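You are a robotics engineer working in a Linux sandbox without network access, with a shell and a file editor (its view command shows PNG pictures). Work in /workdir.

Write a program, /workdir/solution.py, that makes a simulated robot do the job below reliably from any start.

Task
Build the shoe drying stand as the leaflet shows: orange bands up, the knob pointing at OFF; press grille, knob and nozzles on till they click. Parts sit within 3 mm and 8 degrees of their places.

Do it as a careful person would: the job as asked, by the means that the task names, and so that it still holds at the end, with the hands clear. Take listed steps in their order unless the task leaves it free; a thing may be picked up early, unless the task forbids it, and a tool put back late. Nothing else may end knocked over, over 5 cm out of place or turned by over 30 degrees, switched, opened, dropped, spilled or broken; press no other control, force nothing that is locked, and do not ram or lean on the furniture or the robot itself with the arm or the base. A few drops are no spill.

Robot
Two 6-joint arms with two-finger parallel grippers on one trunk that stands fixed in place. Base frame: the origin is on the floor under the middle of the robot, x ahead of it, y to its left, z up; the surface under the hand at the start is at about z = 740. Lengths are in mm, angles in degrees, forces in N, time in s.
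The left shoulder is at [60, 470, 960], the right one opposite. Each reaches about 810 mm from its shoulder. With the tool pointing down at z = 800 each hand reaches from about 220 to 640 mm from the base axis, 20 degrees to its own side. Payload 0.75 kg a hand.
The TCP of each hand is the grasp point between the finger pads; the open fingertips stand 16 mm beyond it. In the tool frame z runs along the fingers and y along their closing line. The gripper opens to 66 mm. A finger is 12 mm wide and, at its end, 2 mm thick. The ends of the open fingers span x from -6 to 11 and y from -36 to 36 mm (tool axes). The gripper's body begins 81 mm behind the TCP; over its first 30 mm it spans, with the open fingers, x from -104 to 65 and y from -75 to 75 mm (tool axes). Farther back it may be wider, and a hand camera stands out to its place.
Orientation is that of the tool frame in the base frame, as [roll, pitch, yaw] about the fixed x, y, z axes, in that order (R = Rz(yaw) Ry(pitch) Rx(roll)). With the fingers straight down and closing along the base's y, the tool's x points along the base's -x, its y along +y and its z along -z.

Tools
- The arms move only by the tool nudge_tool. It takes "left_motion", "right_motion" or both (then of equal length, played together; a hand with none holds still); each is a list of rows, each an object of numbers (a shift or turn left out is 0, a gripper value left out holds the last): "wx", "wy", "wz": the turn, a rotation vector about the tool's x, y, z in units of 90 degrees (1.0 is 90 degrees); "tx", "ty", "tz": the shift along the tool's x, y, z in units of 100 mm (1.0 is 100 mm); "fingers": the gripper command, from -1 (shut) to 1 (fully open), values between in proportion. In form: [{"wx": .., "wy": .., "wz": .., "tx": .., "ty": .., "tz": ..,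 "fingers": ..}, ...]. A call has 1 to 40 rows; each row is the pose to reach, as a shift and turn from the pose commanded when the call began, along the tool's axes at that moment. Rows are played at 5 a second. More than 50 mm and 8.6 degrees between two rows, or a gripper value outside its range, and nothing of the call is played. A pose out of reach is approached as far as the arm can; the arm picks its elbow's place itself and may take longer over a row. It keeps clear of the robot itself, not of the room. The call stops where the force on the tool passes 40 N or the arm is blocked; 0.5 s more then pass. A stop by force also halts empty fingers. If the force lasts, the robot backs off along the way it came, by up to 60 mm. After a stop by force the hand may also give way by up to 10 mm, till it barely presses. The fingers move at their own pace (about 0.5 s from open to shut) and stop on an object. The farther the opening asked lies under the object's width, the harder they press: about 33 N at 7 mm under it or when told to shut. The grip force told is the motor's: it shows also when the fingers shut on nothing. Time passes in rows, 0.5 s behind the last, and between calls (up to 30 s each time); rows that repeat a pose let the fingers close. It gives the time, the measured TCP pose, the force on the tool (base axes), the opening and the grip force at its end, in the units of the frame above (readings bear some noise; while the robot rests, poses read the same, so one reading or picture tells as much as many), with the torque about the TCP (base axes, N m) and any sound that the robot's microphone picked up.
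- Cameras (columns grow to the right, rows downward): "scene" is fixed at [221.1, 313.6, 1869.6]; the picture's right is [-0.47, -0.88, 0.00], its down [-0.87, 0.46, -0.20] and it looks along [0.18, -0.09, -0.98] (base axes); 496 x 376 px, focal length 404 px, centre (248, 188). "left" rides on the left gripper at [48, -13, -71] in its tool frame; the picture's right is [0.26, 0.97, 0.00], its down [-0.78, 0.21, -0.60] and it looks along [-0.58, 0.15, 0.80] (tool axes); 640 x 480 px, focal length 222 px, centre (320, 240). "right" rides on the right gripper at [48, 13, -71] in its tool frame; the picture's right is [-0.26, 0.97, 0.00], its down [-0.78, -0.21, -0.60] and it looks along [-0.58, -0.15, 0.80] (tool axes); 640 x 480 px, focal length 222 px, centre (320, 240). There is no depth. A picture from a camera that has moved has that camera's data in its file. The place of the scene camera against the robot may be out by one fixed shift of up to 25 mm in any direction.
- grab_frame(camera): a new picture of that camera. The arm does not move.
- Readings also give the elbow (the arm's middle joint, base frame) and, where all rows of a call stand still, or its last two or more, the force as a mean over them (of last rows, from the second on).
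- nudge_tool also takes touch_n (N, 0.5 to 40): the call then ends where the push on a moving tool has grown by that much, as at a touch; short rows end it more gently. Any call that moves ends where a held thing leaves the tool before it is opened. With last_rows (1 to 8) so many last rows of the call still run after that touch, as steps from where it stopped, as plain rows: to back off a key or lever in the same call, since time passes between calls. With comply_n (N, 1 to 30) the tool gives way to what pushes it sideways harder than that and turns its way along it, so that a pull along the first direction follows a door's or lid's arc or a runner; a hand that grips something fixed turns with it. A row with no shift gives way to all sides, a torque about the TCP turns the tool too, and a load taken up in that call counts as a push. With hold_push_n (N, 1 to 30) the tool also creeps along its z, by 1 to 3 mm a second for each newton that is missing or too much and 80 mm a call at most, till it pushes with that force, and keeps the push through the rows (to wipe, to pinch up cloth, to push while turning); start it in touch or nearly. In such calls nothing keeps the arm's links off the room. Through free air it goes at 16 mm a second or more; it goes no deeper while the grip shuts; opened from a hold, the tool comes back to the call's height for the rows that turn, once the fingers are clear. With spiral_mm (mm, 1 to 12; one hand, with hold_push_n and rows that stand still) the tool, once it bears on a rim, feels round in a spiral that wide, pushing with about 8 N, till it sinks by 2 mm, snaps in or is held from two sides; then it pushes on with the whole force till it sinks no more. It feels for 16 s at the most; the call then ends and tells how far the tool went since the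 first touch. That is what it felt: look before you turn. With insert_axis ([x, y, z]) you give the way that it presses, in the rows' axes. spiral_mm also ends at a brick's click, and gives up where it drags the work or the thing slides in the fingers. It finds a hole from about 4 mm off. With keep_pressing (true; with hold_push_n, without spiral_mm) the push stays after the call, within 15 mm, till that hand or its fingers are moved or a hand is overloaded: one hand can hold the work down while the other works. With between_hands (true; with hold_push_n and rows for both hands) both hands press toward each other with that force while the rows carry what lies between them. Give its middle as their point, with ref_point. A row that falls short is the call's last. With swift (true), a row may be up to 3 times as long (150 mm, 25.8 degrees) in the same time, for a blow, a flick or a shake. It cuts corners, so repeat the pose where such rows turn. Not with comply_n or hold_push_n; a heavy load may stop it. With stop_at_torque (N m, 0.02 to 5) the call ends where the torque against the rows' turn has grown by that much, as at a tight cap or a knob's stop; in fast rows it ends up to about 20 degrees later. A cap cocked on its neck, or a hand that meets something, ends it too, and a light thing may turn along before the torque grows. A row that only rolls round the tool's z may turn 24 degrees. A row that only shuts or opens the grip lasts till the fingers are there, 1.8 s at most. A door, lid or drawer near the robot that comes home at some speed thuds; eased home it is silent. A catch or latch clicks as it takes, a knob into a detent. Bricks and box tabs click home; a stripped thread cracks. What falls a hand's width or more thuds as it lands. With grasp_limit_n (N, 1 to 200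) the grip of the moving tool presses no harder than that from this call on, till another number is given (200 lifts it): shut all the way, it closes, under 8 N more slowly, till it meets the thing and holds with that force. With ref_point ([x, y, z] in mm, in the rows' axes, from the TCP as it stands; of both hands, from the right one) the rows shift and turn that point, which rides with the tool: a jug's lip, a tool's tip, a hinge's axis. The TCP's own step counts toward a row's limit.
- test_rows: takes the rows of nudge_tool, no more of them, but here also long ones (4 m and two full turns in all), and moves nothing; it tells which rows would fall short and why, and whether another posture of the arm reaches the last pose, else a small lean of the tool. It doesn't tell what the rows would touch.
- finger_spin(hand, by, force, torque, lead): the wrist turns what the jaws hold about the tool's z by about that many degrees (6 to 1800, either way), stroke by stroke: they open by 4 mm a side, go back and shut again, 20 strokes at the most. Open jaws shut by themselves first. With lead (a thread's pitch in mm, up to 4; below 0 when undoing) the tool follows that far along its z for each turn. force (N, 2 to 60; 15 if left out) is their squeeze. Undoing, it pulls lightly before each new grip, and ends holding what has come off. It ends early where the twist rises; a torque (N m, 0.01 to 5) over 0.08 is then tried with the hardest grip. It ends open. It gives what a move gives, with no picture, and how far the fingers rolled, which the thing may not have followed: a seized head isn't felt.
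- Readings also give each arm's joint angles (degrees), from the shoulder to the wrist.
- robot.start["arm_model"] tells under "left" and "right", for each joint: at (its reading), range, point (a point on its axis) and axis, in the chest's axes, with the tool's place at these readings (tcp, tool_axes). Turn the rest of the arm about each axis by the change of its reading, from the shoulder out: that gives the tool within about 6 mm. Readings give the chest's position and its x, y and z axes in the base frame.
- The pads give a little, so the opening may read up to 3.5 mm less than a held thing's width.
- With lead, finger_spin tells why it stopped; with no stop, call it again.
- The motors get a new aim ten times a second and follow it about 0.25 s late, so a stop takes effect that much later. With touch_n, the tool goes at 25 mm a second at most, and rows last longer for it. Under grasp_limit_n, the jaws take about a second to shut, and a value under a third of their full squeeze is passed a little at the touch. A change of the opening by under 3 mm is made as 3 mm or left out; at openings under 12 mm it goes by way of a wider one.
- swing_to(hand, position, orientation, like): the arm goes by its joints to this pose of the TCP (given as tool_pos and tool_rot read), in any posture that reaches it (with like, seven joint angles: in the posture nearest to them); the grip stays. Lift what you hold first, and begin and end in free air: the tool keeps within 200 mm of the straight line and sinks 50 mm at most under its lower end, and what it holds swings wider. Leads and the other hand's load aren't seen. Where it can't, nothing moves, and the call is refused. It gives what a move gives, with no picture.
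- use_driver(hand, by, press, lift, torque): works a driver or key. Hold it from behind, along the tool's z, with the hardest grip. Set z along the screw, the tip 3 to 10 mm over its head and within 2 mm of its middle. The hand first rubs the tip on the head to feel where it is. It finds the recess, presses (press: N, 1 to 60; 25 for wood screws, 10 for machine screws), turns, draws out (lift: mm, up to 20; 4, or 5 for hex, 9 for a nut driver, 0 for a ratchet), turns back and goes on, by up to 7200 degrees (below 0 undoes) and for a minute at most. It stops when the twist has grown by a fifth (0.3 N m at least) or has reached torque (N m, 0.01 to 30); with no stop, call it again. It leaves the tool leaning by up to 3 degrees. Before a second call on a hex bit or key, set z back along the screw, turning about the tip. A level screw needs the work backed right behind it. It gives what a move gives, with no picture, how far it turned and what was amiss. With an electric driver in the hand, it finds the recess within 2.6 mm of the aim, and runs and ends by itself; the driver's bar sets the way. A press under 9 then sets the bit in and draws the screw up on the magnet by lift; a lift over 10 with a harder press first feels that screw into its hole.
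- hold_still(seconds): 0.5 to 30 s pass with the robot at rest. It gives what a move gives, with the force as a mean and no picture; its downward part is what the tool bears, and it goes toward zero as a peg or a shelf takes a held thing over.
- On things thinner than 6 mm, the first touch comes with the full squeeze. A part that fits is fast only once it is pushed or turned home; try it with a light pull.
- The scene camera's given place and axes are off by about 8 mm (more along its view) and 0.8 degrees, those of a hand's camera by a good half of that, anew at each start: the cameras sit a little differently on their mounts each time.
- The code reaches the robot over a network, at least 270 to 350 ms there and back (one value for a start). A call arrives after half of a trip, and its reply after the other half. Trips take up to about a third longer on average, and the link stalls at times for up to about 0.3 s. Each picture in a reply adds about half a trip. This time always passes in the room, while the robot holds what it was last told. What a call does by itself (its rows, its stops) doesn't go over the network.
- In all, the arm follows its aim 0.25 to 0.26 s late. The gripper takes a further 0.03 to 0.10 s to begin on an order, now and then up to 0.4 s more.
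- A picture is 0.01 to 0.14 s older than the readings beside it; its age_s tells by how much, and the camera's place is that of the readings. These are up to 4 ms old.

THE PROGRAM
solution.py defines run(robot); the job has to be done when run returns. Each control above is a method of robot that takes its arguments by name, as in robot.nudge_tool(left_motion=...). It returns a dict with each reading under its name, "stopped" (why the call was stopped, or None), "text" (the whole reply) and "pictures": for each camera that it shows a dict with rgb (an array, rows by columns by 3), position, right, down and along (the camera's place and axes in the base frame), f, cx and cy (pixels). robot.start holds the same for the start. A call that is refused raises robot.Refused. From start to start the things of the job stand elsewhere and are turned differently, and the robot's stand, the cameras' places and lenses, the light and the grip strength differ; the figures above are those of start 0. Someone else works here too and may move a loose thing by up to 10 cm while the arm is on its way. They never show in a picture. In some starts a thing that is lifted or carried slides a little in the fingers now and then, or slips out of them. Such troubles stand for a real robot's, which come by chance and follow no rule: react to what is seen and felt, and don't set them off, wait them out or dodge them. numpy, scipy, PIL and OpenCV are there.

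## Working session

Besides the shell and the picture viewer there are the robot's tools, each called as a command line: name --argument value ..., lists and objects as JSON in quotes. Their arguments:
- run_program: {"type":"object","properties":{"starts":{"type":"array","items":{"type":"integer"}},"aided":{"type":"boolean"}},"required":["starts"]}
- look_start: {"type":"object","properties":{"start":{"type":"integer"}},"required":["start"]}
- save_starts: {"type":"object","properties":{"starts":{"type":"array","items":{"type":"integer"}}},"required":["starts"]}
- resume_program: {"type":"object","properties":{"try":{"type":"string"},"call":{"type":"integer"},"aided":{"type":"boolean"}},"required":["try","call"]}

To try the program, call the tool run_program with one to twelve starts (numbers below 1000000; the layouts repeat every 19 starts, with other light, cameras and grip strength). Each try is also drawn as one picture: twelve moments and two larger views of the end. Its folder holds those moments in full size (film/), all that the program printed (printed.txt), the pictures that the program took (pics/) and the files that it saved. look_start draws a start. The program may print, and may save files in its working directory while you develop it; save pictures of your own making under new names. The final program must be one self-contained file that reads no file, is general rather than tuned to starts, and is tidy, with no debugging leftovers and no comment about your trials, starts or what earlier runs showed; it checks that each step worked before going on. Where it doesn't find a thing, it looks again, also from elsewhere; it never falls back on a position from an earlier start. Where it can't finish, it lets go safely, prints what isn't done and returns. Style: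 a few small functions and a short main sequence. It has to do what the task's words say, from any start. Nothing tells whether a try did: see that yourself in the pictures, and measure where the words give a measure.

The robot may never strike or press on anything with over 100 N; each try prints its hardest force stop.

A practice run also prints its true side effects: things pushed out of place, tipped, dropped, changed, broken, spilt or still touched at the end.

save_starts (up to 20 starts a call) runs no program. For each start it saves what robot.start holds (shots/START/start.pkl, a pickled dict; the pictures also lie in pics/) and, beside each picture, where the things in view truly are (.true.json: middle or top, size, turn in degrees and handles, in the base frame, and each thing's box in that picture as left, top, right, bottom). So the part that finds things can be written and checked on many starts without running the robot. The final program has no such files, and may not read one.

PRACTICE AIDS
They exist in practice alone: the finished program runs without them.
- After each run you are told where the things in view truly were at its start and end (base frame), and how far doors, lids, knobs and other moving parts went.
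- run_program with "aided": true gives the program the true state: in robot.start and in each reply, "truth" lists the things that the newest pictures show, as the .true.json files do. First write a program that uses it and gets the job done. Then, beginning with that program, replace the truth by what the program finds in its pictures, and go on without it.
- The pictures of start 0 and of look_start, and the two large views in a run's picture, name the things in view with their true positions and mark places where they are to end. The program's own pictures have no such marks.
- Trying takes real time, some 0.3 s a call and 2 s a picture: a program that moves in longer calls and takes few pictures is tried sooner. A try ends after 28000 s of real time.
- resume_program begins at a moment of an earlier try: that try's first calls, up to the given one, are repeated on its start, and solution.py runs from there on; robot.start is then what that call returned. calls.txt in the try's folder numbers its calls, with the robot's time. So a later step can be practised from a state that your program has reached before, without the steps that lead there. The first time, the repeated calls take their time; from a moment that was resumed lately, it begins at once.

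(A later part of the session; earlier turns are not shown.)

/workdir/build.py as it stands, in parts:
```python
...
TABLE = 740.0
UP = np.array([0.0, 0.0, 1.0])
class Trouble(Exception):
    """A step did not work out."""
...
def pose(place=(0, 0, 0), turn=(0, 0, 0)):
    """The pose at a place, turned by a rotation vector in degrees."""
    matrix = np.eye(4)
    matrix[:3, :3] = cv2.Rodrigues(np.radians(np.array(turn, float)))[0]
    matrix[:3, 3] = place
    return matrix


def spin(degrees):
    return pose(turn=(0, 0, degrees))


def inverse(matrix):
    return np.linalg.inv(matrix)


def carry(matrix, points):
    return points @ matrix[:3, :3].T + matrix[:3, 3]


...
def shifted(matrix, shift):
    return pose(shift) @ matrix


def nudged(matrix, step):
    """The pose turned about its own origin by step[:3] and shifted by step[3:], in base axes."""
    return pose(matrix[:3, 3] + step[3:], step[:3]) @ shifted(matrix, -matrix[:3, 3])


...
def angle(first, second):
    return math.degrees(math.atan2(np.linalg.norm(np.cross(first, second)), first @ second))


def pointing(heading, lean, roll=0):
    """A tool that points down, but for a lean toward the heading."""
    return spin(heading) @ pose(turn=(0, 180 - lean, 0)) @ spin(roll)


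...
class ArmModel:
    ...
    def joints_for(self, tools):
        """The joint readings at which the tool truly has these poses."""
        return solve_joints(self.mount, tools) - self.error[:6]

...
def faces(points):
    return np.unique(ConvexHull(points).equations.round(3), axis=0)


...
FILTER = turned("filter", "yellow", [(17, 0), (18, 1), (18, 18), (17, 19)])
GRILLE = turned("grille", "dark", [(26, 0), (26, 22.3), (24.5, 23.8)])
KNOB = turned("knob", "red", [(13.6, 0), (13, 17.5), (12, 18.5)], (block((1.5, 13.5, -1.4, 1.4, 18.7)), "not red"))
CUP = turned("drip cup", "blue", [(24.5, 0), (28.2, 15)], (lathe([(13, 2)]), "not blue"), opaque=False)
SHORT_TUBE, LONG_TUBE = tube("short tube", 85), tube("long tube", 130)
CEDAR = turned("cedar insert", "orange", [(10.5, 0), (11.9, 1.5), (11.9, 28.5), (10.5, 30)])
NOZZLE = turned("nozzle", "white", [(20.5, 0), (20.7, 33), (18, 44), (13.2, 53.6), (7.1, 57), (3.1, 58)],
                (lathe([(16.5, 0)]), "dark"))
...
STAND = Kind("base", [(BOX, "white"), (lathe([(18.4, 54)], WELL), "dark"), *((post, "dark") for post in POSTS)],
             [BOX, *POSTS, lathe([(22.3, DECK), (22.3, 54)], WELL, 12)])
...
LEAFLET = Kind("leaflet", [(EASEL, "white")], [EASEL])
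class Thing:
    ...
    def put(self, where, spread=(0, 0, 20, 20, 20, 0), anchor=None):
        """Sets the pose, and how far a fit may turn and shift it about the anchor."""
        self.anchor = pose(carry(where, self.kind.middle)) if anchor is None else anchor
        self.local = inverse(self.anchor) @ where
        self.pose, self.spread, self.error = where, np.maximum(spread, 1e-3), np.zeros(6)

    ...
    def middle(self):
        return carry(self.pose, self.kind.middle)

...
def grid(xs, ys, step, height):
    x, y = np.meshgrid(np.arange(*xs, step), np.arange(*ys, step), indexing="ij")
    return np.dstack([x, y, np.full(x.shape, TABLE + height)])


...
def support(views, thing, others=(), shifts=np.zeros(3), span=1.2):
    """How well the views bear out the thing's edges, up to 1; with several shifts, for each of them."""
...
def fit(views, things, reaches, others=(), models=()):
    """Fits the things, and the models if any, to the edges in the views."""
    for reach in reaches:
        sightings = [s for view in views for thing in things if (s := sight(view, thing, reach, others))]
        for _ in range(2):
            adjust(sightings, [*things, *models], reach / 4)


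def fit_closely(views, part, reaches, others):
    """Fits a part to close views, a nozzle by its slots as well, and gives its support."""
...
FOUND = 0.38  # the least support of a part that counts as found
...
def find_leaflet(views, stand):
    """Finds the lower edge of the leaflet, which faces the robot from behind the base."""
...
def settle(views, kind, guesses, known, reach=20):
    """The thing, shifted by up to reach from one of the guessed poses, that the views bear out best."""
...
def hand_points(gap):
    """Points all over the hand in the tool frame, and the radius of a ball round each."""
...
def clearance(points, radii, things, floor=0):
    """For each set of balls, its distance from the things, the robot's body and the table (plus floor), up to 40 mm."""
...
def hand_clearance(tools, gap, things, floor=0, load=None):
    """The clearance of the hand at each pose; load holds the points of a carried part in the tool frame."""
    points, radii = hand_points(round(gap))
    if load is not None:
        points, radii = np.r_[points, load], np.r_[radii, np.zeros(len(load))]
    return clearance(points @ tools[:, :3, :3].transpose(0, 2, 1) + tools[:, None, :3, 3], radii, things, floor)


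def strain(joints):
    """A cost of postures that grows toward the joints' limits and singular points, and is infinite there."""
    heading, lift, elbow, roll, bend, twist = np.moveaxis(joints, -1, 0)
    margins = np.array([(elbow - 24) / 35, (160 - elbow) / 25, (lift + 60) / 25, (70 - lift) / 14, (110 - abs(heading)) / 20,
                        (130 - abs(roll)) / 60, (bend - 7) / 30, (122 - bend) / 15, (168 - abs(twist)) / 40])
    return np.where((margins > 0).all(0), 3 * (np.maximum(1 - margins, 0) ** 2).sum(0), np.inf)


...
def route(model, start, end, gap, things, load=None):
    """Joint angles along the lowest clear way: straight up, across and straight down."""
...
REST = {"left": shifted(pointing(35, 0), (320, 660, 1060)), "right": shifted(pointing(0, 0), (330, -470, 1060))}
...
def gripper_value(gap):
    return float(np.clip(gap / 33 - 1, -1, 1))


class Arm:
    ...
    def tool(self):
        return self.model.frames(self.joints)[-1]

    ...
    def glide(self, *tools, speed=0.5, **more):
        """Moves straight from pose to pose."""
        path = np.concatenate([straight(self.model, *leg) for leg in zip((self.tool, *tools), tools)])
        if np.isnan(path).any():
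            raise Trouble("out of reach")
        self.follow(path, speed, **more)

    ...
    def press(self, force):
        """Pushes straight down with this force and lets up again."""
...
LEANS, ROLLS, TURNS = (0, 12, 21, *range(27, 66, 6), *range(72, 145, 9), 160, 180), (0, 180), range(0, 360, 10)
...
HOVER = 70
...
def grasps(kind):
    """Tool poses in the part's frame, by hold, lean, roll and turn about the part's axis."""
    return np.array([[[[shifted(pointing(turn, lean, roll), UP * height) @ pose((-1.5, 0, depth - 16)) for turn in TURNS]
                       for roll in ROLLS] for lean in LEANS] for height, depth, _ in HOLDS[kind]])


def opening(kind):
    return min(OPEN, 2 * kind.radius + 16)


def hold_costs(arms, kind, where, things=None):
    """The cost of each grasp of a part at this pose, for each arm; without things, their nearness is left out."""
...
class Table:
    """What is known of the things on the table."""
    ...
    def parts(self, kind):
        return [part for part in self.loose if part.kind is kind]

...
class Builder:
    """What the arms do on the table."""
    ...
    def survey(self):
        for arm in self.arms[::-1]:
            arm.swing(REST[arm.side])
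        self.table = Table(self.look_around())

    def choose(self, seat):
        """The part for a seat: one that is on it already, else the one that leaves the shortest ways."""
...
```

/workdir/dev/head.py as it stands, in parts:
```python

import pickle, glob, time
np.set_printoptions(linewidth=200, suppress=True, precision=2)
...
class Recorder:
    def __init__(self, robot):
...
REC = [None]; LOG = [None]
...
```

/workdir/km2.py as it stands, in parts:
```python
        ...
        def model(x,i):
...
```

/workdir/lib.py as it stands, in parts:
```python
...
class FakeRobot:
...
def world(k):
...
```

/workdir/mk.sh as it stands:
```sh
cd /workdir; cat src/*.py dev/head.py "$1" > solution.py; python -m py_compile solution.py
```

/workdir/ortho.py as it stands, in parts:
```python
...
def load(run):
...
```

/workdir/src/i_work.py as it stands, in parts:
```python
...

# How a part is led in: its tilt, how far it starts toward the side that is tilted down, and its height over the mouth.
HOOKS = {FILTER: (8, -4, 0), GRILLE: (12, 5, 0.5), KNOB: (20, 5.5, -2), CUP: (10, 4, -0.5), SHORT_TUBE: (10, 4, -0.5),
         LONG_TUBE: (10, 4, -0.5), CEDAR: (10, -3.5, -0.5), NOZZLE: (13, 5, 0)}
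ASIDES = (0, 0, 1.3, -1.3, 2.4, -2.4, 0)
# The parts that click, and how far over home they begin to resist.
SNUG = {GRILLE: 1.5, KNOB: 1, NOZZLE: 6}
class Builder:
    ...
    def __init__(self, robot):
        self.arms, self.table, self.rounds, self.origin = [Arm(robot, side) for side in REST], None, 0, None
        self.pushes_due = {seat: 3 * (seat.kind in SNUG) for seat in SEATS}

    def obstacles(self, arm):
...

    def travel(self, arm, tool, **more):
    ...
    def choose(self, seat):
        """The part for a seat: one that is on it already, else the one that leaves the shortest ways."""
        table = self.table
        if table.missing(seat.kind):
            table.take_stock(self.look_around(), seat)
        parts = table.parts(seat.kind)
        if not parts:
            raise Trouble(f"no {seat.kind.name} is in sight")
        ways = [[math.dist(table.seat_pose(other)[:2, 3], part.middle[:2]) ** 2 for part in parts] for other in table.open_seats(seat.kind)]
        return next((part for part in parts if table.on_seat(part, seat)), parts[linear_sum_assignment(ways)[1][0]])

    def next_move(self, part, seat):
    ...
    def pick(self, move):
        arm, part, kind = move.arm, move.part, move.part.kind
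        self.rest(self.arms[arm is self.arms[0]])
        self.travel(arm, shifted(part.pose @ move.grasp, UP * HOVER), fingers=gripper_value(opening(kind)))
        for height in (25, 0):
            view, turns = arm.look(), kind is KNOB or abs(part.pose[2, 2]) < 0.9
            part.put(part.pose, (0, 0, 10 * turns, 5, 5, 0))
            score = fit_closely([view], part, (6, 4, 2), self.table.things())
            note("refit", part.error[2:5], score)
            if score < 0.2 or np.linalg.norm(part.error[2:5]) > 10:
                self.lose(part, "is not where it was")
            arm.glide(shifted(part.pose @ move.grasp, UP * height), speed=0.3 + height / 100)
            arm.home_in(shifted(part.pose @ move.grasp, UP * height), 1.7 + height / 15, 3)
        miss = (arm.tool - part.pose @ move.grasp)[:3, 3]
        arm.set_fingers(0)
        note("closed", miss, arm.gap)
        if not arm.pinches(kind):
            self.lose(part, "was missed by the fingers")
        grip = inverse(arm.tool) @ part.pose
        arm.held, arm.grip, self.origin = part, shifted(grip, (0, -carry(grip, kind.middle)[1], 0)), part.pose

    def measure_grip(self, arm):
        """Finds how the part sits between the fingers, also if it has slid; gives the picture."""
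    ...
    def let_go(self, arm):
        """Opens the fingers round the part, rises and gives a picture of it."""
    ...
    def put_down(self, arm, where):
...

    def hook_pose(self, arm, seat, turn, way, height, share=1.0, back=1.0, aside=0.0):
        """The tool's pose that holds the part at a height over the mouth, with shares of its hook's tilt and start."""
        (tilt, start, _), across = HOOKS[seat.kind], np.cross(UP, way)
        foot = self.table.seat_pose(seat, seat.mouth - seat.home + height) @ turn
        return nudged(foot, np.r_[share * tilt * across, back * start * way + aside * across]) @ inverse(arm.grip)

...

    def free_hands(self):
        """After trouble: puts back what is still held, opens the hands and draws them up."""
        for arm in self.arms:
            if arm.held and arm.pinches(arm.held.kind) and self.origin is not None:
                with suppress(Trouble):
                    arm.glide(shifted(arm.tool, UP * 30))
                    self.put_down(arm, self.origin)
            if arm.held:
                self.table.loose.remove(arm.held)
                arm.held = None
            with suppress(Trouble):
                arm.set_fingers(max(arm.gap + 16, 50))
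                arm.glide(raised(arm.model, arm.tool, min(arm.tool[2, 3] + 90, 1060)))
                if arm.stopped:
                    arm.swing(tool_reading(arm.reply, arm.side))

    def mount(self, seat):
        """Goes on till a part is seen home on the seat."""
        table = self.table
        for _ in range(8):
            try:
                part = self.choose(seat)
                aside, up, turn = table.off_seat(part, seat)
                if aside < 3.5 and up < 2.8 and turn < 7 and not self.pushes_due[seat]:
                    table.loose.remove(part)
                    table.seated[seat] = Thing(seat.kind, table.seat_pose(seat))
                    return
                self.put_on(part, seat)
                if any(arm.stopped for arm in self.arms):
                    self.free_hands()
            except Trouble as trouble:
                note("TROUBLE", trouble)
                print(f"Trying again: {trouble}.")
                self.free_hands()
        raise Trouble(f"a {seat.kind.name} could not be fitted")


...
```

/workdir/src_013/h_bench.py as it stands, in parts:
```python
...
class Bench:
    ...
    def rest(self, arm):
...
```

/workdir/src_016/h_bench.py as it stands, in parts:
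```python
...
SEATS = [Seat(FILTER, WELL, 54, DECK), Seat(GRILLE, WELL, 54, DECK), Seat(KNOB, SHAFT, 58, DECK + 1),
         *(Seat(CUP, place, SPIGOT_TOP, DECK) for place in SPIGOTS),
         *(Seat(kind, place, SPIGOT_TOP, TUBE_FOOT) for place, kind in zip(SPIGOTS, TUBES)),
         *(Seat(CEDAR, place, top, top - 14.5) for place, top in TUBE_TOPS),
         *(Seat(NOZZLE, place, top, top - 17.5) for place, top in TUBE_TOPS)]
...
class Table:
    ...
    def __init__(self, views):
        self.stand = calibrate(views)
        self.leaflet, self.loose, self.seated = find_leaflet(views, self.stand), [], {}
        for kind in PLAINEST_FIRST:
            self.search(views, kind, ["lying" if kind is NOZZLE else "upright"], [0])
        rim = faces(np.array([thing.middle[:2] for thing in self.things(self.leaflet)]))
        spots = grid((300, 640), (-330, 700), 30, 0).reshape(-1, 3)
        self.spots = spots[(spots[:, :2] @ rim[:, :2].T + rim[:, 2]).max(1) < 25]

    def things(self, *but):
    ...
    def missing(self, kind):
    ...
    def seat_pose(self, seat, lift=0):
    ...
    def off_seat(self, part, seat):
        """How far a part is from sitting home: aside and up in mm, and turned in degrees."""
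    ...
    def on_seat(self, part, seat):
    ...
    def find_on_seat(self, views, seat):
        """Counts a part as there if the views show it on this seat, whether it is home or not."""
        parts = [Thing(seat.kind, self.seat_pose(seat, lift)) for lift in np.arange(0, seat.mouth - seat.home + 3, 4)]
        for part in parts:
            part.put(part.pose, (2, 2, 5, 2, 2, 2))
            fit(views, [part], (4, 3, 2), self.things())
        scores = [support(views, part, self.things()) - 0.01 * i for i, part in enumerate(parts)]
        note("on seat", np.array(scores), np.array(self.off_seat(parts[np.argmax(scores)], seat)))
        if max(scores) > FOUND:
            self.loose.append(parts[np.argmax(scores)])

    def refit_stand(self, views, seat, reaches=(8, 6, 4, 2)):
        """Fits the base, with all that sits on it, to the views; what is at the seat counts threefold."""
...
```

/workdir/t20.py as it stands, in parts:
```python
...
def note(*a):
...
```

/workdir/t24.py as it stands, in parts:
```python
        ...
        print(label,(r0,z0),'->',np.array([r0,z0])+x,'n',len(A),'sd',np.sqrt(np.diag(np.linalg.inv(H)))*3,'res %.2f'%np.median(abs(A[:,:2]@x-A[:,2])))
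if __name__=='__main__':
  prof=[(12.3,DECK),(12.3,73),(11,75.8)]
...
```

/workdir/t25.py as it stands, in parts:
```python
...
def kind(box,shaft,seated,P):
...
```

View /tmp/a.png

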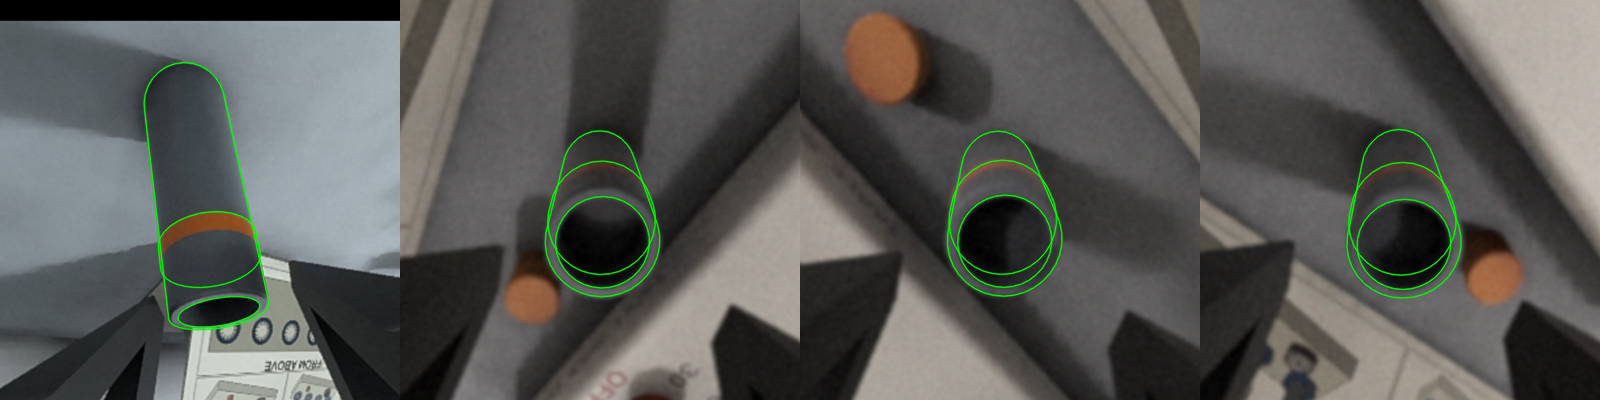

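```bash
cd /workdir && python - <<'EOF'
def sub(p,a,b):
    s=open(p).read(); assert s.count(a)==1,(p,a,s.count(a)); open(p,'w').write(s.replace(a,b))
W='src/i_work.py'; H='src/h_bench.py'
sub(W,'''# How a part is led in: its tilt, how far it starts toward the side that is tilted down, and its height over the mouth.
HOOKS = {FILTER: (8, -4, 0), GRILLE: (12, 5, 0.5), KNOB: (20, 5.5, -2), CUP: (10, 4, -0.5), SHORT_TUBE: (10, 4, -0.5),
         LONG_TUBE: (10, 4, -0.5), CEDAR: (10, -3.5, -0.5), NOZZLE: (13, 5, 0)}
''','''class Hook(NamedTuple):
    """How a part is led in. Tilted, it comes down off centre and is swept back at a height over the mouth, so that
    its low edge catches the rim. Start and sweep count toward the low side. From the depth on it is in."""
    tilt: float
    start: float
    sweep: float
    height: float
    depth: float = 3.2


HOOKS = {FILTER: Hook(9, -4, 2.5, 0), GRILLE: Hook(12, 5, -3, 1), KNOB: Hook(20, 5.5, -3.5, -1.3),
         CUP: Hook(10, 4, -2.5, -0.3), SHORT_TUBE: Hook(10, 4, -2.5, -0.3), LONG_TUBE: Hook(10, 4, -2.5, -0.3),
         CEDAR: Hook(10, -3.5, 2.5, 0), NOZZLE: Hook(12.5, 6, -7, 0.2, 2.3)}
''')
sub(W,'''        self.pushes_due = {seat: 3 * (seat.kind in SNUG) for seat in SEATS}
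''','''        self.presses = {seat: [] for seat in SEATS}  # for each time a part was pressed there, whether it felt home
''')
sub(W,'''            if score < 0.2 or np.linalg.norm(part.error[2:5]) > 10:
''','''            rival = settle([view], kind, [part.pose], self.table.things(part))[0] if score < FOUND else 0
            if score < max(0.1, rival - 0.15) or np.linalg.norm(part.error[2:5]) > 10:
''')
s=open(W).read(); a=s.index('    def hook_pose('); b=s.index('    def free_hands(')
s=s[:a]+'''    def hook_pose(self, arm, seat, turn, way, aside, height, along=0.0, share=1.0):
        """The tool's pose that holds the part at a height over the mouth, off centre, with a share of its tilt."""
        foot, across = self.table.seat_pose(seat, seat.mouth - seat.home + height) @ turn, np.cross(UP, way)
        return nudged(foot, np.r_[share * HOOKS[seat.kind].tilt * across, along * way + aside * across]) @ inverse(arm.grip)

    def tilt_way(self, arm, seat, turn):
        """The way to tilt the part: toward or from the shoulder, where the arm is stiff, if there is room for that."""
        inward, swings = (arm.model.shoulder - self.table.seat_pose(seat))[:3, 3] * (1, 1, 0), np.arange(-180, 180, 20)
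        ways = [carry(spin(swing), inward / np.linalg.norm(inward)) for swing in swings]
        tools = np.array([self.hook_pose(arm, seat, turn, way, 0, -3, share=share) for share in (1, 0) for way in ways])
        room = hand_clearance(tools, arm.gap, self.obstacles(arm)).reshape(2, -1).min(0)
        costs = strain(arm.model.joints_for(tools)).reshape(2, -1).max(0) + np.where(room > -1.5, np.maximum(6 - room, 0), np.inf)
        best = np.argmin(costs + 4 * np.sin(np.radians(swings)) ** 2)
        note("tilt", swings[best], costs[best], room[best])
        if np.isinf(costs[best]):
            raise Trouble(f"the {seat.kind.name} is held badly")
        return ways[best]

    def lead_in(self, arm, seat, turn):
        """Hooks the tilted part over the rim of its seat and rights it, each time a little aside, till it is in."""
        def foot():  # dev
            d = (arm.tool @ arm.grip - self.table.seat_pose(seat, seat.mouth - seat.home))[:3, 3]  # dev
            return np.array([d @ way, d @ np.cross(UP, way), d[2]]).round(1)  # dev
        _, start, sweep, height, depth = HOOKS[seat.kind]
        for aside in ASIDES:
            way = self.tilt_way(arm, seat, turn)
            at = partial(self.hook_pose, arm, seat, turn, way, aside)
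            self.travel(arm, at(26))
            self.table.refit_stand([self.measure_grip(arm)], seat)
            arm.glide(at(20, 0.3 * start), at(10, 0.3 * start), at(6, start), speed=0.25)
            a = foot()  # dev
            arm.glide(at(height + 0.5, start), at(height, sweep), speed=0.1)
            b = foot()  # dev
            arm.glide(at(height - 2.8, 0.8 * sweep, 0.7), at(-6, 0.4 * sweep, 0.1), at(-7, 0, 0), speed=0.2)
            note("HOOK", seat.kind.name, aside, a, b, foot(), "IN" if foot()[2] < -depth else "FAIL")
            if (arm.tool @ arm.grip)[2, 3] < TABLE + seat.mouth - depth:
                return
            arm.glide(shifted(arm.tool, UP * 14), speed=0.4)
        self.table.stale = True
        raise Trouble(f"the {seat.kind.name} does not go in")

    def push_home(self, arm, seat):
        """Presses harder and harder till the part clicks, or is as low as it should be; tells whether it got there."""
        def proud():
            return (arm.tool @ arm.grip)[2, 3] - TABLE - seat.home

        snaps = arm.snaps
        with suppress(Trouble):
            arm.glide(shifted(arm.tool, -UP * max(proud() - SNUG.get(seat.kind, 0), 0)), speed=0.2)
            note("down", proud())
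            for force in (16, 22, 27, 32, 32) if seat.kind in SNUG else (5, 10, 16):
                arm.press(force)
                note("pressed", force, arm.snaps > snaps, proud())
                if arm.snaps > snaps or seat.kind not in SNUG and proud() < 2.3:
                    return True
        return arm.snaps > snaps

    def put_on(self, part, seat):
        """Brings a part to its seat, by way of other spots if need be, presses it home and looks at it."""
        for _ in range(6):
            move = self.next_move(part, seat)
            self.pick(move)
            if move.final:
                break
            self.put_down(move.arm, move.goal)
            del move.arm.failures[-2:]
        else:
            raise Trouble(f"the {part.kind.name} cannot be brought to its place")
        arm, snaps = move.arm, move.arm.snaps
        if not self.table.on_seat(part, seat):
            self.lead_in(arm, seat, inverse(self.table.seat_pose(seat, 8)) @ move.goal)
        self.origin = None
        del arm.failures[-2:]
        self.presses[seat].append(arm.snaps > snaps or self.push_home(arm, seat))
        part.put(arm.tool @ arm.grip)
        view = self.let_go(arm)
        self.table.loose.remove(part)
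        self.table.find_on_seat([view], seat)

    def sits_home(self, part, seat):
        """Seen from above, a part's height is vague; so the picture decides alone only where pressing has not."""
        presses, (aside, up, turn) = self.presses[seat], self.table.off_seat(part, seat)
        if presses and presses[-1]:
            return aside < 5 and up < 6.5 and turn < 7
        return aside < 3.5 and up < 2.8 and turn < 7 and len(presses) > 2 * (seat.kind in SNUG)

'''+s[b:]
open(W,'w').write(s)
sub(W,'''                aside, up, turn = table.off_seat(part, seat)
                if aside < 3.5 and up < 2.8 and turn < 7 and not self.pushes_due[seat]:
''','''                if self.sits_home(part, seat):
''')
sub(W,"        if table.missing(seat.kind):\n","        if table.stale or table.missing(seat.kind):\n")
sub(H,"top - 14.5)","top - 15.3)")
sub(H,'''        for part in parts:
            part.put(part.pose, (2, 2, 5, 2, 2, 2))
            fit(views, [part], (4, 3, 2), self.things())
        scores = [support(views, part, self.things()) - 0.01 * i for i, part in enumerate(parts)]
''','''        for part in parts:
            part.put(part.pose, (2, 2, 5, 2, 2, 2))
        scores = [fit_closely(views, part, (4, 3, 2), self.things()) - 0.02 * i for i, part in enumerate(parts)]
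''')
EOF
SRC=src python t38.py noz | cut -c1-120; cat t8.py
```

```text
24 569 nozzle 0.86 0.53 1.65] -> [1.12 0.09 1.66] 0.70
24 604 nozzle 0.7  3.67 2.94] -> None None
24 625 nozzle 0.92 2.69 0.78] -> [ 0.84 -1.18  0.73] 0.47
24 644 nozzle 0.45 0.23 1.24] -> [ 0.67 -0.39  1.52] 0.40
24 664 nozzle 0.18 3.61 1.36] -> [ 0.77 -0.07  2.06] 0.30
25 431 nozzle 0.6  0.05 1.12] -> [ 0.5  -1.67  0.64] 0.61
25 481 nozzle 0.39 1.94 1.37] -> [ 0.95 -0.14  2.08] 0.44
25 556 nozzle 1.24 4.86 0.63] -> [ 0.95 -1.3   1.07] 0.38
25 577 nozzle 0.88 0.08 0.46] -> [ 0.88 -0.62  0.22] 0.58
25 611 nozzle  1.2  -0.51  1.22] -> [ 1.62 -1.25  1.25] 0.65
27 569 nozzle 0.78 0.74 1.93] -> [0.98 0.53 1.85] 0.70
27 589 nozzle 0.63 2.15 1.86] -> [2.3  0.82 1.13] 0.41
27 655 nozzle 0.95 0.28 1.  ] -> [ 1.23 -0.27  0.63] 0.53
27 696 nozzle 0.31 0.48 1.38] -> [ 0.67 -0.04  1.46] 0.58
from lib import *
from scipy.optimize import linear_sum_assignment
for k in map(int,sys.argv[1:]):
    arms,T=world(k); stand=[t for t in T if t.kind is STAND][0]; t0=time.time()
    hull=faces(np.array([t.middle[:2] for t in T if t.kind is not LEAFLET]))
    G=grid((300,640),(-330,700),30,0).reshape(-1,3); spots=G[(G[:,:2]@hull[:,:2].T+hull[:,2]).max(1)<25]
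    S=lambda xy,z,yaw=0: stand.pose@pose((*xy,z),(0,0,yaw))
    tops=[DECK+2+h for h in(85,85,130,130)]
    steps=[(FILTER,[S(WELL,DECK)]),(GRILLE,[S(WELL,DECK)]),(KNOB,[S(SHAFT,DECK,-90)]),(CUP,[S(p,DECK) for p in SPIGOTS]),(SHORT_TUBE,[S(p,DECK+2) for p in SPIGOTS[:2]]),(LONG_TUBE,[S(p,DECK+2) for p in SPIGOTS[2:]]),
      (CEDAR,[S(p,z-10) for p,z in zip(SPIGOTS,tops)]),(NOZZLE,[S(p,z-20) for p,z in zip(SPIGOTS,tops)])]
    out=[]; n=0
    for kind,seats in steps:
        parts=[t for t in T if t.kind is kind]
        I,J=linear_sum_assignment([[math.dist(s[:2,3],p.middle[:2])**2 for p in parts] for s in seats]); o=kind.name[:3]+':'
        for i,j in zip(I,J):
            part=parts[j]; others=[t for t in T if t is not part]
            for rep in range(3):
                try:
                    m,cost,pick,drop=plan(arms,part,shifted(seats[i],UP*8),others,spots); n+=1
                    o+=' %s%d%s(%.1f)'%(m.arm.side[0],LEANS[pick[2]],'' if m.final else '>',cost)
                    a=part.pose@m.grasp; b=m.goal@m.grasp
                    route(m.arm.model,REST[m.arm.side],shifted(a,UP*HOVER),66,T)
                    route(m.arm.model,a,shifted(b,UP*45),2*kind.radius,others,carry(inverse(m.grasp),kind.corners))
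                except Trouble as e:
                    o+=' !!'; print('  ',k,kind.name,e,part.middle[:2],'yaw',np.degrees(np.arctan2(part.pose[1,2],part.pose[0,2])).round(),'pick',hold_costs(arms,kind,part.pose).min((1,2,3,4)),hold_costs(arms,kind,part.pose,others).min((1,2,3,4)),'seat',seats[i][:2,3],hold_costs(arms,kind,shifted(seats[i],UP*8),others).min((1,2,3,4)),len(spots),'near',sorted((round(float(t.distance(carry(part.pose,kind.corners)).min())),t.kind.name) for t in others)[:2]); break
                part.put(m.goal)
                if m.final: break
            part.put(seats[i] if kind is not CEDAR else shifted(seats[i],-40*UP))
        out.append(o)
    if '-v' in os.environ.get('V',''): print(k,n,'%.0fs'%(time.time()-t0),' | '.join(out),flush=True)
```

```bash
cd /workdir && grep -h " stand " runs/016_*/log.txt runs/018_*/log.txt | awk '{print $NF}' | sort -n | head -20 | tr '\n' ' '; cat > t8.py <<'EOF'
# planner simulation on surveyed worlds
from lib import *
import build as B
def table_for(k):
    arms,T=world(k); t=Table.__new__(Table); t.stand=[x for x in T if x.kind is STAND][0]; t.leaflet=[x for x in T if x.kind is LEAFLET][0]
    t.loose=[x for x in T if x.kind not in(STAND,LEAFLET)]; t.seated={}; t.stale=False
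    rim = faces(np.array([thing.middle[:2] for thing in t.things(t.leaflet)])); spots = grid((300, 640), (-330, 700), 30, 0).reshape(-1, 3)
    t.spots = spots[(spots[:, :2] @ rim[:, :2].T + rim[:, 2]).max(1) < 25]
    b=Builder(FakeRobot(k)); b.arms=arms; b.table=t; return b
if __name__=='__main__':
  for k in map(int,sys.argv[1:]):
    b=table_for(k); t=b.table; t0=time.time(); o=''
    for seat in SEATS:
        part=b.choose(seat); kind=part.kind; o+=' '+kind.name[:3]
        for rep in range(4):
            try:
                m=b.next_move(part,seat); m.arm.failures.clear(); a=m.part.pose@m.grasp; g=m.goal@m.grasp
                room=hand_clearance(a[None],opening(m.part.kind),t.things(m.part),10)[0]
                o+='%s%s%s%s'%('' if m.part is part else '<'+m.part.kind.name[:3]+'>',m.arm.side[0].upper(),'' if m.final else '>','(%.0f,r%.0f)'%(m.cost,room) if m.cost>5 or room<7 else '')
                route(m.arm.model,REST[m.arm.side],shifted(a,UP*HOVER),66,t.things())
                route(m.arm.model,a,shifted(g,UP*45),2*m.part.kind.radius,t.things(m.part),carry(inverse(m.grasp),m.part.kind.corners))
            except Trouble as e:
                o+='[!!%s %s]'%(str(e)[:20],part.middle[:2].round()); break
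            m.part.put(m.goal)
            if m.final: break
        t.loose.remove(part); t.seated[seat]=Thing(kind,t.seat_pose(seat))
    print(k,'%.0fs'%(time.time()-t0),o,flush=True)
EOF
(python t8.py 0 2 4 6 8 10 12 14 16 18 > o1.txt & sleep 2; python t8.py 1 3 5 7 9 11 13 15 17 > o2.txt; wait); sort -n o1.txt o2.txt | cut -c1-260
```

```text
0.00 0.16 0.18 0.19 0.19 0.19 0.20 0.20 0.20 0.21 0.21 0.22 0.22 0.22 0.22 0.23 0.23 0.23 0.23 0.23 0 19s  filL griL knoL driL driL driL driL shoL shoL lonL lonL cedL cedL cedL cedR>L nozL nozL nozL nozR
1 18s  filL griL knoR>L driL driL driR>L driR shoL shoL(6,r11) lonL lonL cedL cedL cedL cedR nozL nozL nozR nozR
2 17s  filL griL knoL driL driL driL driL shoL shoL lonL lonL cedL cedL cedR>L cedR nozL nozL nozR>L nozR
3 16s  filL griL knoL driL driL driL driR>L shoL shoL lonL lonL cedL cedL cedL cedR>L nozL nozL nozL nozL>(15,r4)L
4 17s  filL griL knoL driR>L driL driL driL shoL shoL lonR>L lonL cedL cedR>L cedL cedL nozR nozL>L nozL nozL
5 22s  filL griL knoL driR driL driL driL shoR shoL lonR>L lonL cedR cedL cedL cedL nozR>(6,r11)L nozL nozL nozL
6 21s  filL griL knoL driL driL driL driL shoL shoR>L lonL lonL cedL cedL cedL cedL nozL nozL nozR>L nozR>L
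7 20s  filL griL knoL driL driL driL driR>L shoL shoL lonL lonR cedL cedL cedR>L cedR>L nozL nozL>(10,r3)L nozL nozR
8 18s  filR>L griL knoL driL driL driR>L driR>L shoL shoL lonL lonR>L cedL cedL cedL cedL nozL nozL nozR>L nozR>L
9 23s  filL griL knoR>(11,r10)L driL driL driR>L driL shoL shoL lonL lonR>L cedL cedL cedL cedR>L nozL nozL>(10,r5)L nozL nozL
10 18s  filL griL knoL driL driL driL driL shoR>(8,r40)L shoL lonL lonL cedL cedL(8,r5) cedL cedL nozR nozR>L nozL(10,r2) nozL
11 20s  filR>L griL knoL driL driL driL driR>L shoL shoR>L lonL lonL cedL cedL cedL cedL nozL nozL>L nozL nozR>L
12 13s  fil[!!no grasp of the filt [585. -97.]] griL(6,r5) kno[!!no grasp of the knob [685. 126.]] driL driL driR>(6,r16)L driR shoL shoR>L lonL lonR cedL cedL cedL cedR nozL nozL>L nozL nozR(14,r6)
13 15s  filL griL knoL>L driL driL driR>L driR>(6,r14)L shoL shoR>L lonL lonL cedL cedL cedL cedR>(6,r28)L nozL nozL nozL nozR
14 15s  filL griL knoL>L driR driR>L driL driL shoL shoL lonL lonL cedL cedL cedL cedL nozR nozR>L nozL nozL
15 22s  filL griL knoL(4,r4) driL driL driL driR>L shoL shoR>L lonL lonL cedL cedL cedL cedR>L nozL nozL>(5,r12)L nozR>L nozR
16 16s  filL griL knoL driL driL driR>L driR shoL shoL lonL lonR cedL cedL cedL cedR nozL nozL(10,r8) nozR nozR>R
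17 12s  filL griL knoL driL driL driL driR shoL shoL lonL lonR cedL cedL cedL cedL nozL nozL nozR>(6,r8)L nozR
18 12s  filL griL knoR driL driL driL driR shoL shoR>L lonL lonR cedL cedL cedR>L cedR nozL nozL nozR nozR
```

```bash
cd /workdir && cat > t40.py <<'EOF'
from lib import *
from t8 import table_for
def topview(t,arms,extra=()):
    im=np.full((760,1500,3),255,np.uint8); pt=lambda P:np.c_[950-P[:,1],P[:,0].max()*0+880-P[:,0]].astype(np.int32)
    for x in t.things():
        for P,c in x.kind.patches: cv2.polylines(im,[cv2.convexHull(pt(carry(x.pose,P)))],True,(0,0,0),1)
        cv2.putText(im,x.kind.name[:5],tuple(map(int,pt(x.middle[None])[0]+(15,-15))),0,.45,(200,0,0))
    for a in arms:
        for r in (600,700,760): cv2.circle(im,tuple(map(int,pt(a.model.shoulder[None,:3,3])[0])),r,(0,160,0),1)
    for s in pt(t.spots): cv2.circle(im,tuple(map(int,s)),1,(0,0,255))
    for P in extra:
        for s in pt(P): cv2.circle(im,tuple(map(int,s)),1,(255,0,255))
    return im
if __name__=='__main__':
    b=table_for(12); t=b.table; ex=[]
    for kind in (FILTER,KNOB):
        p=t.parts(kind)[0]; c=hold_costs(b.arms,kind,p.pose); ok=np.isfinite(c); print(kind.name,p.middle,'free min',c.min((1,2,3,4)),ok.sum())
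        idx=np.argwhere(ok); tools=np.array([p.pose@grasps(kind)[tuple(i[1:])] for i in idx]); room=hand_clearance(tools,opening(kind),t.things(p),10)
        for j in np.argsort(-room)[:6]: print('  ',idx[j],LEANS[idx[j][2]],'cost %.1f room %.1f'%(c[tuple(idx[j])],room[j]),b.arms[idx[j][0]].model.joints_for(tools[j]).round(),[(x.kind.name,round(float(hand_clearance(tools[j][None],opening(kind),[x],10)[0]),1)) for x in t.things(p) if hand_clearance(tools[j][None],opening(kind),[x],40)[0]<8])
        ex.append(carry(tools[np.argmax(room)],hand_points(round(opening(kind)))[0]))
    cv2.imwrite('/tmp/a.png',topview(t,b.arms,ex)[...,::-1])
EOF
rm -f /tmp/a.png; python t40.py | cut -c1-200
```

```text
filter [585.  -97.  749.5] free min [ inf 0.17] 392
   [1 1 4 1 5] 33 cost 5.1 room -1.8 [  45.   68.   38.  -33.   64. -101.] [('base', -1.8), ('long tube', 1.5)]
   [1 1 4 0 6] 33 cost 2.6 room -2.9 [ 44.  62.  49. -34.  53.  73.] [('base', -1.7), ('long tube', -2.9)]
   [1 1 4 0 5] 33 cost 5.2 room -3.1 [ 45.  68.  37. -33.  64.  78.] [('base', -3.1), ('long tube', 2.8)]
   [1 0 4 1 5] 33 cost 3.9 room -3.9 [  45.   69.   37.  -33.   64. -101.] [('base', -3.9), ('long tube', 0.6)]
   [1 0 4 0 6] 33 cost 1.2 room -4.2 [ 44.  63.  49. -34.  53.  73.] [('base', -4.2), ('long tube', -3.7)]
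   [1 1 5 1 6] 39 cost 2.3 room -4.3 [ 46.  61.  55. -43.  50. -98.] [('base', -4.3), ('long tube', -1.0), ('nozzle', 0.3)]
knob [684.62 125.55 749.25] free min [2.9 inf] 88
   [0 1 5 0 0] 39 cost 4.6 room -8.3 [-29.  67.  42.   1.  33.   0.] [('base', -8.3)]
   [0 1 5 0 1] 39 cost 5.1 room -8.3 [-31.  68.  40.  14.  35. -20.] [('base', -8.3)]
   [ 0  1  5  0 35] 39 cost 5.0 room -8.3 [-26.  68.  40. -13.  35.  21.] [('base', -8.3)]
   [ 0  1  7  0 33] 51 cost 5.5 room -13.6 [-21.  70.  44. -55.  36.  76.] [('base', -13.6), ('grille', 2.2)]
   [0 0 5 0 0] 39 cost 3.7 room -13.6 [-29.  69.  40.   0.  33.   0.] [('base', -13.6)]
   [0 0 5 0 1] 39 cost 4.4 room -13.6 [-31.  70.  38.  14.  36. -20.] [('base', -13.6)]
```

View /tmp/a.png

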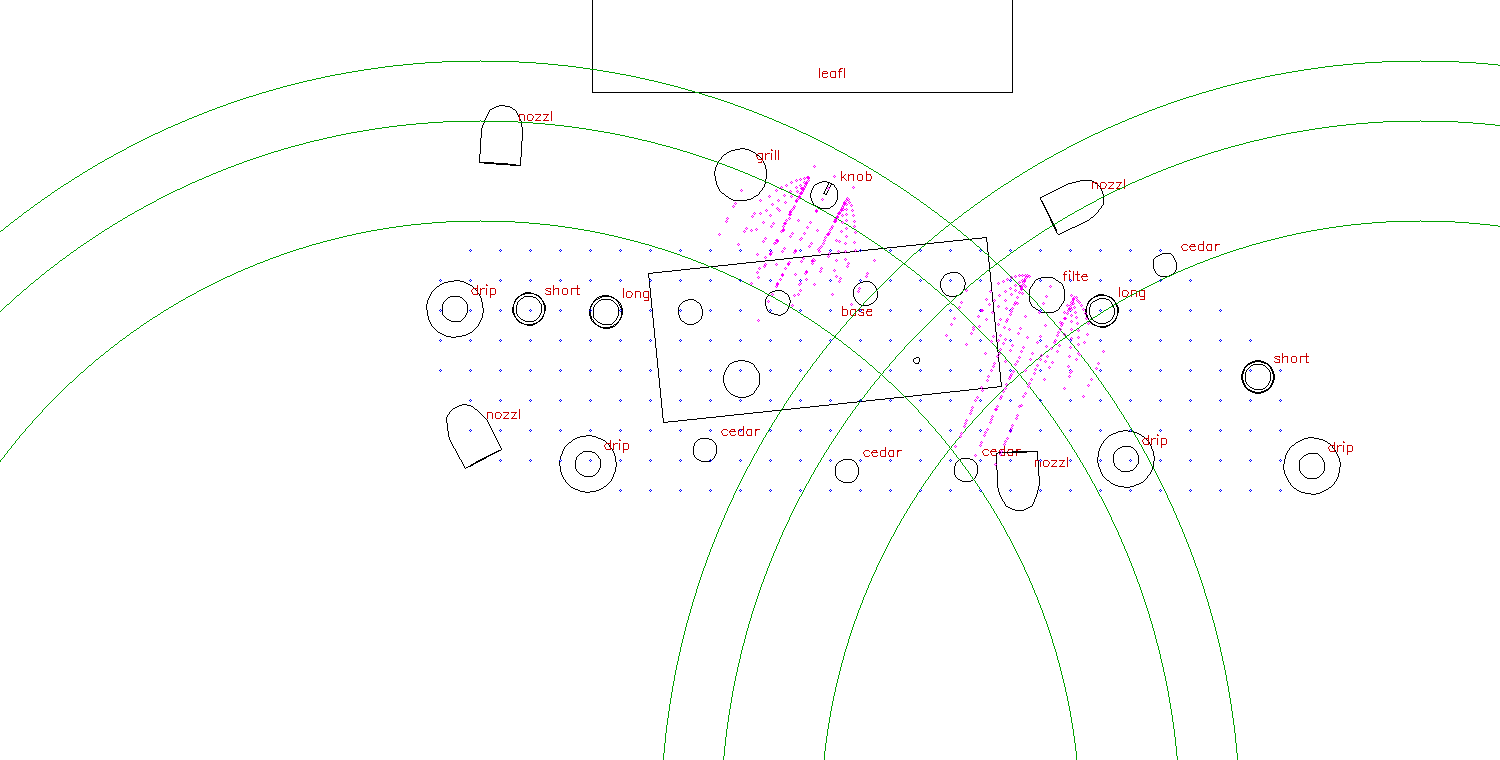

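```bash
cd /workdir && python - <<'EOF'
from lib import *
s=FakeRobot(12).start
for h in('left','right'): print(h,s['arm_model'][h]['range'])
tc=pickle.load(open('truecal.pkl','rb'))
for k in tc: print(k,[np.round(tc[k][h][:6],1).tolist() for h in('left','right')])
EOF
grep -h "out of reach" runs/01[45]*/log.txt | cut -c1-300 | head -3; ls v pics | head -20; cat gripview.py | head -30
```

```text
left [[-175.0, 175.0], [-104.0, 70.0], [0.0, 0.0], [2.0, 178.0], [-175.0, 175.0], [-105.0, 126.0], [-175.0, 175.0]]
right [[-175.0, 175.0], [-104.0, 70.0], [0.0, 0.0], [2.0, 178.0], [-175.0, 175.0], [-105.0, 126.0], [-175.0, 175.0]]
0 [[1.6, 0.1, -0.2, -4.8, 1.8, 0.7], [-0.3, -0.1, -0.5, 0.9, 0.1, 2.2]]
1 [[-1.1, 0.3, -0.4, 3.3, 0.1, -0.0], [-0.8, 0.1, -0.1, 2.8, -2.1, -0.6]]
2 [[-0.7, 0.3, -0.1, 2.3, 0.5, -1.5], [-0.3, 0.0, 0.2, 1.1, 0.9, -2.4]]
3 [[-0.1, 0.2, -0.2, 0.4, 1.4, -1.5], [-0.3, 0.8, -0.3, 1.3, 0.4, 1.4]]
4 [[0.5, -0.1, -0.4, -1.2, 1.9, -3.2], [0.0, 0.1, 0.4, 0.1, -1.7, -3.5]]
5 [[0.3, 0.4, -0.3, -0.9, -0.8, -3.5], [0.5, 0.3, 0.1, -1.8, 0.1, 1.8]]
6 [[0.8, -0.2, -0.2, -2.7, -0.9, 1.0], [-1.1, 1.0, 0.1, 4.3, 2.2, -1.1]]
7 [[-0.1, -0.4, -0.3, 0.5, 1.6, -0.5], [-0.8, -0.2, 0.0, 2.6, -0.2, 0.6]]
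8 [[0.6, -0.0, 0.3, -1.7, 0.7, -1.7], [-0.0, -0.9, 0.1, 0.4, 1.1, 0.2]]
9 [[-0.3, -0.0, -0.3, 1.0, -0.2, -1.5], [0.5, -0.1, 0.3, -1.5, -2.1, 1.1]]
10 [[-0.5, 0.1, 0.3, 2.4, 3.0, 1.8], [-0.2, -0.4, 0.3, 1.2, -1.0, 0.5]]
11 [[-0.4, -0.1, -0.2, 1.4, -1.2, -1.3], [-0.3, -0.1, -0.4, 0.6, -0.2, 0.7]]
12 [[-0.2, -0.4, -0.2, 0.9, -0.6, -2.2], [0.2, 0.2, -0.2, -0.7, 1.6, 2.5]]
13 [[0.4, 0.1, -0.1, -1.3, 0.3, -0.8], [-0.7, -0.4, 0.1, 2.2, -0.2, -0.5]]
14 [[0.2, 0.6, -0.1, -0.7, -0.4, 1.9], [1.4, -0.4, 0.1, -4.8, 0.2, 1.6]]
15 [[-0.2, -0.0, -0.2, 0.9, 0.2, -5.6], [-0.7, -0.1, -0.3, 2.1, -2.7, 2.8]]
16 [[0.9, 0.0, -0.4, -3.2, -0.9, -0.9], [-0.4, -0.3, 0.5, 1.4, 1.0, -0.2]]
17 [[0.7, -0.3, 0.1, -2.1, -0.2, 1.9], [0.5, -0.0, 0.0, -1.2, -2.1, -2.0]]
18 [[-0.3, 0.0, 0.0, 1.3, -0.8, -3.6], [0.3, 0.2, 0.0, -0.9, 0.7, 0.2]]
360 t866    >> left hand out of reach, approached as far as the arm can: row 7 (row 7: the arm would meet the robot's body; short by 4.0 mm and 0.0 degrees) | the left wrist leant on something, up to 7 N | stops so far: 2, the hardest at 40 N
524 t1207    >> left hand out of reach, approached as far as the arm can: row 4 (row 4: joint 6 at its end (1 is at the shoulder); short by 5.0 mm and 1.0 degrees) | stops so far: 1, the hardest at 41 N
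524 t1207 TROUBLE the left arm was stopped: out of reach
pics:

v:
a.png
b.png
leaf0.png
m0.png
m1.png
m2.png
m3.png
m4.png
s0_left.png
s0_right.png
s0_scene.png
s10_left.png
s10_right.png
s10_scene.png
s11_left.png
s11_right.png
s11_scene.png
from ba2 import *
from kin import *
src=open('km2.py').read(); exec(src[src.index('def fk2'):src.index('\nfor run in')])
np.set_printoptions(linewidth=220,suppress=True,precision=3)
run='004_start15'
d=pickle.load(open(f'runs/{run}/log.pkl','rb')); B=pickle.load(open(f'runs/{run}/ba.pkl','rb')); L=d['log']
def tool(r,h): return Rot.from_euler('xyz',r[h+'_tool_rot'],degrees=True).as_matrix(),np.array(r[h+'_tool_pos'])
MT={}
for h in('left','right'):
    ms=[]
    for l in L:
        if l['hand']==h:
            R,p=tool(l['r'],h); Rc,c=cam(l['pic']); ms.append(np.c_[R.T@Rc,R.T@(c-p)])
    m=np.median(ms,axis=0); print(h,m); MT[h]=(orth(m[:,:3]),m[:,3])
def truetool(x,R,p,h):
    q=ik(R,p,h); rot=np.zeros((6,3)); tr=np.zeros((6,3)); rot[0,:2]=np.radians(x[12:14]); tr[0]=x[14:17]
    return fk2(q+np.radians(x[:6]),h,rot,tr)
def truecam(x,pic,h):
    Rc,c=cam(pic); R=orth(Rc)@MT[h][0].T; p=c-R@MT[h][1]; R,p=truetool(x,R,p,h)
    return R@rv(np.radians(x[9:12]))@MT[h][0],p+R@(MT[h][1]+x[6:9])
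X={}
for h in('left','right'):
    I=[i for i,l in enumerate(L) if l['hand']==h and B['frac'][i]>.7 and B['n'][i]>150 and l['r'][h+'_joint angles'][5]>10]
    def err(x):
        o=[]
        for i in I:
            R,c=truecam(x,L[i]['pic'],h); o.append(np.r_[np.degrees(Rot.from_matrix(B['poses'][i][0]@R.T).as_rotvec()),B['poses'][i][1]-c])
        return np.array(o)
    s=least_squares(lambda x:np.r_[(err(x)/[.1,.1,.1,.5,.5,.5]).ravel(),x/np.r_[[5]*6,[5]*3,[.4]*3,.5,.5,5,5,2]],np.zeros(17)); X[h]=s.x; print(h,s.x,err(s.x).std(0))
pickle.dump((X,MT),open('cal15.pkl','wb'))
```

```bash
cd /workdir && cat > dev/e8.py <<'EOF'
def run(robot):
    REC[0] = Recorder(robot); b = Builder(REC[0]); b.survey(); table = b.table
    P, R = hand_points(20); cube = (P[:, 0] > 40); corner = np.array([62, 0, -75.])
    for arm in b.arms:
        b.rest(b.arms[arm is b.arms[0]])
        for lean in (38, 46, 56):
            low = 46 - (81 * math.cos(math.radians(lean)) - 65 * math.sin(math.radians(lean))) - 5
            low = max(low, 21)
            T = np.array([shifted(pointing(h, lean, 0), table.stand.pose[:3, :3] @ (x, y, low) + table.stand.pose[:3, 3]) for x in range(-270, 271, 12) for y in range(-170, 171, 12) for h in range(-90, 91, 15)])
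            c = carry(inverse(table.stand.pose), T[:, :3, :3] @ corner + T[:, :3, 3]); T = T[(abs(c[:, 0]) < 145) & (abs(c[:, 1]) < 50)]
            s = strain(arm.model.joints_for(T)); T, s = T[s < 2], s[s < 2]
            if not len(T): continue
            room = clearance(P[~cube] @ T[:, :3, :3].transpose(0, 2, 1) + T[:, None, :3, 3], R[~cube], table.things(), 8)
            room = np.minimum(room, clearance(P[cube] @ T[:, :3, :3].transpose(0, 2, 1) + T[:, None, :3, 3] + UP * 14, R[cube], table.things(), 8) + 8)
            i = np.argmax(np.minimum(room, 9) - s); note('probe', arm.side, lean, room[i], s[i], T[i][:3, 3])
            if room[i] < 3: continue
            try:
                b.travel(arm, shifted(T[i], UP * 40), fingers=gripper_value(20)); out = []
                for h in np.arange(22, -1, -2.):
                    arm.glide(shifted(T[i], UP * h), speed=.15); out.append((low + h, arm.tool[2, 3] - TABLE, angle(-arm.tool[:3, 2], UP)))
                    if out[-1][1] - out[-1][0] > 6: break
                note(np.array(out).T.round(1))
                arm.glide(shifted(T[i], UP * 60))
            except Trouble as t: note('TROUBLE', t); b.free_hands()
EOF
python - <<'EOF'
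def sub(p,a,b):
    s=open(p).read(); assert s.count(a)==1,(p,a,s.count(a)); open(p,'w').write(s.replace(a,b))
sub('/workdir/src/h_bench.py',"self.leaflet, self.loose, self.seated = find_leaflet(views, self.stand), [], {}","self.leaflet, self.loose, self.seated, self.stale = find_leaflet(views, self.stand), [], {}, False")
EOF
bash mk.sh dev/e8.py
```

```text
(no output)
```

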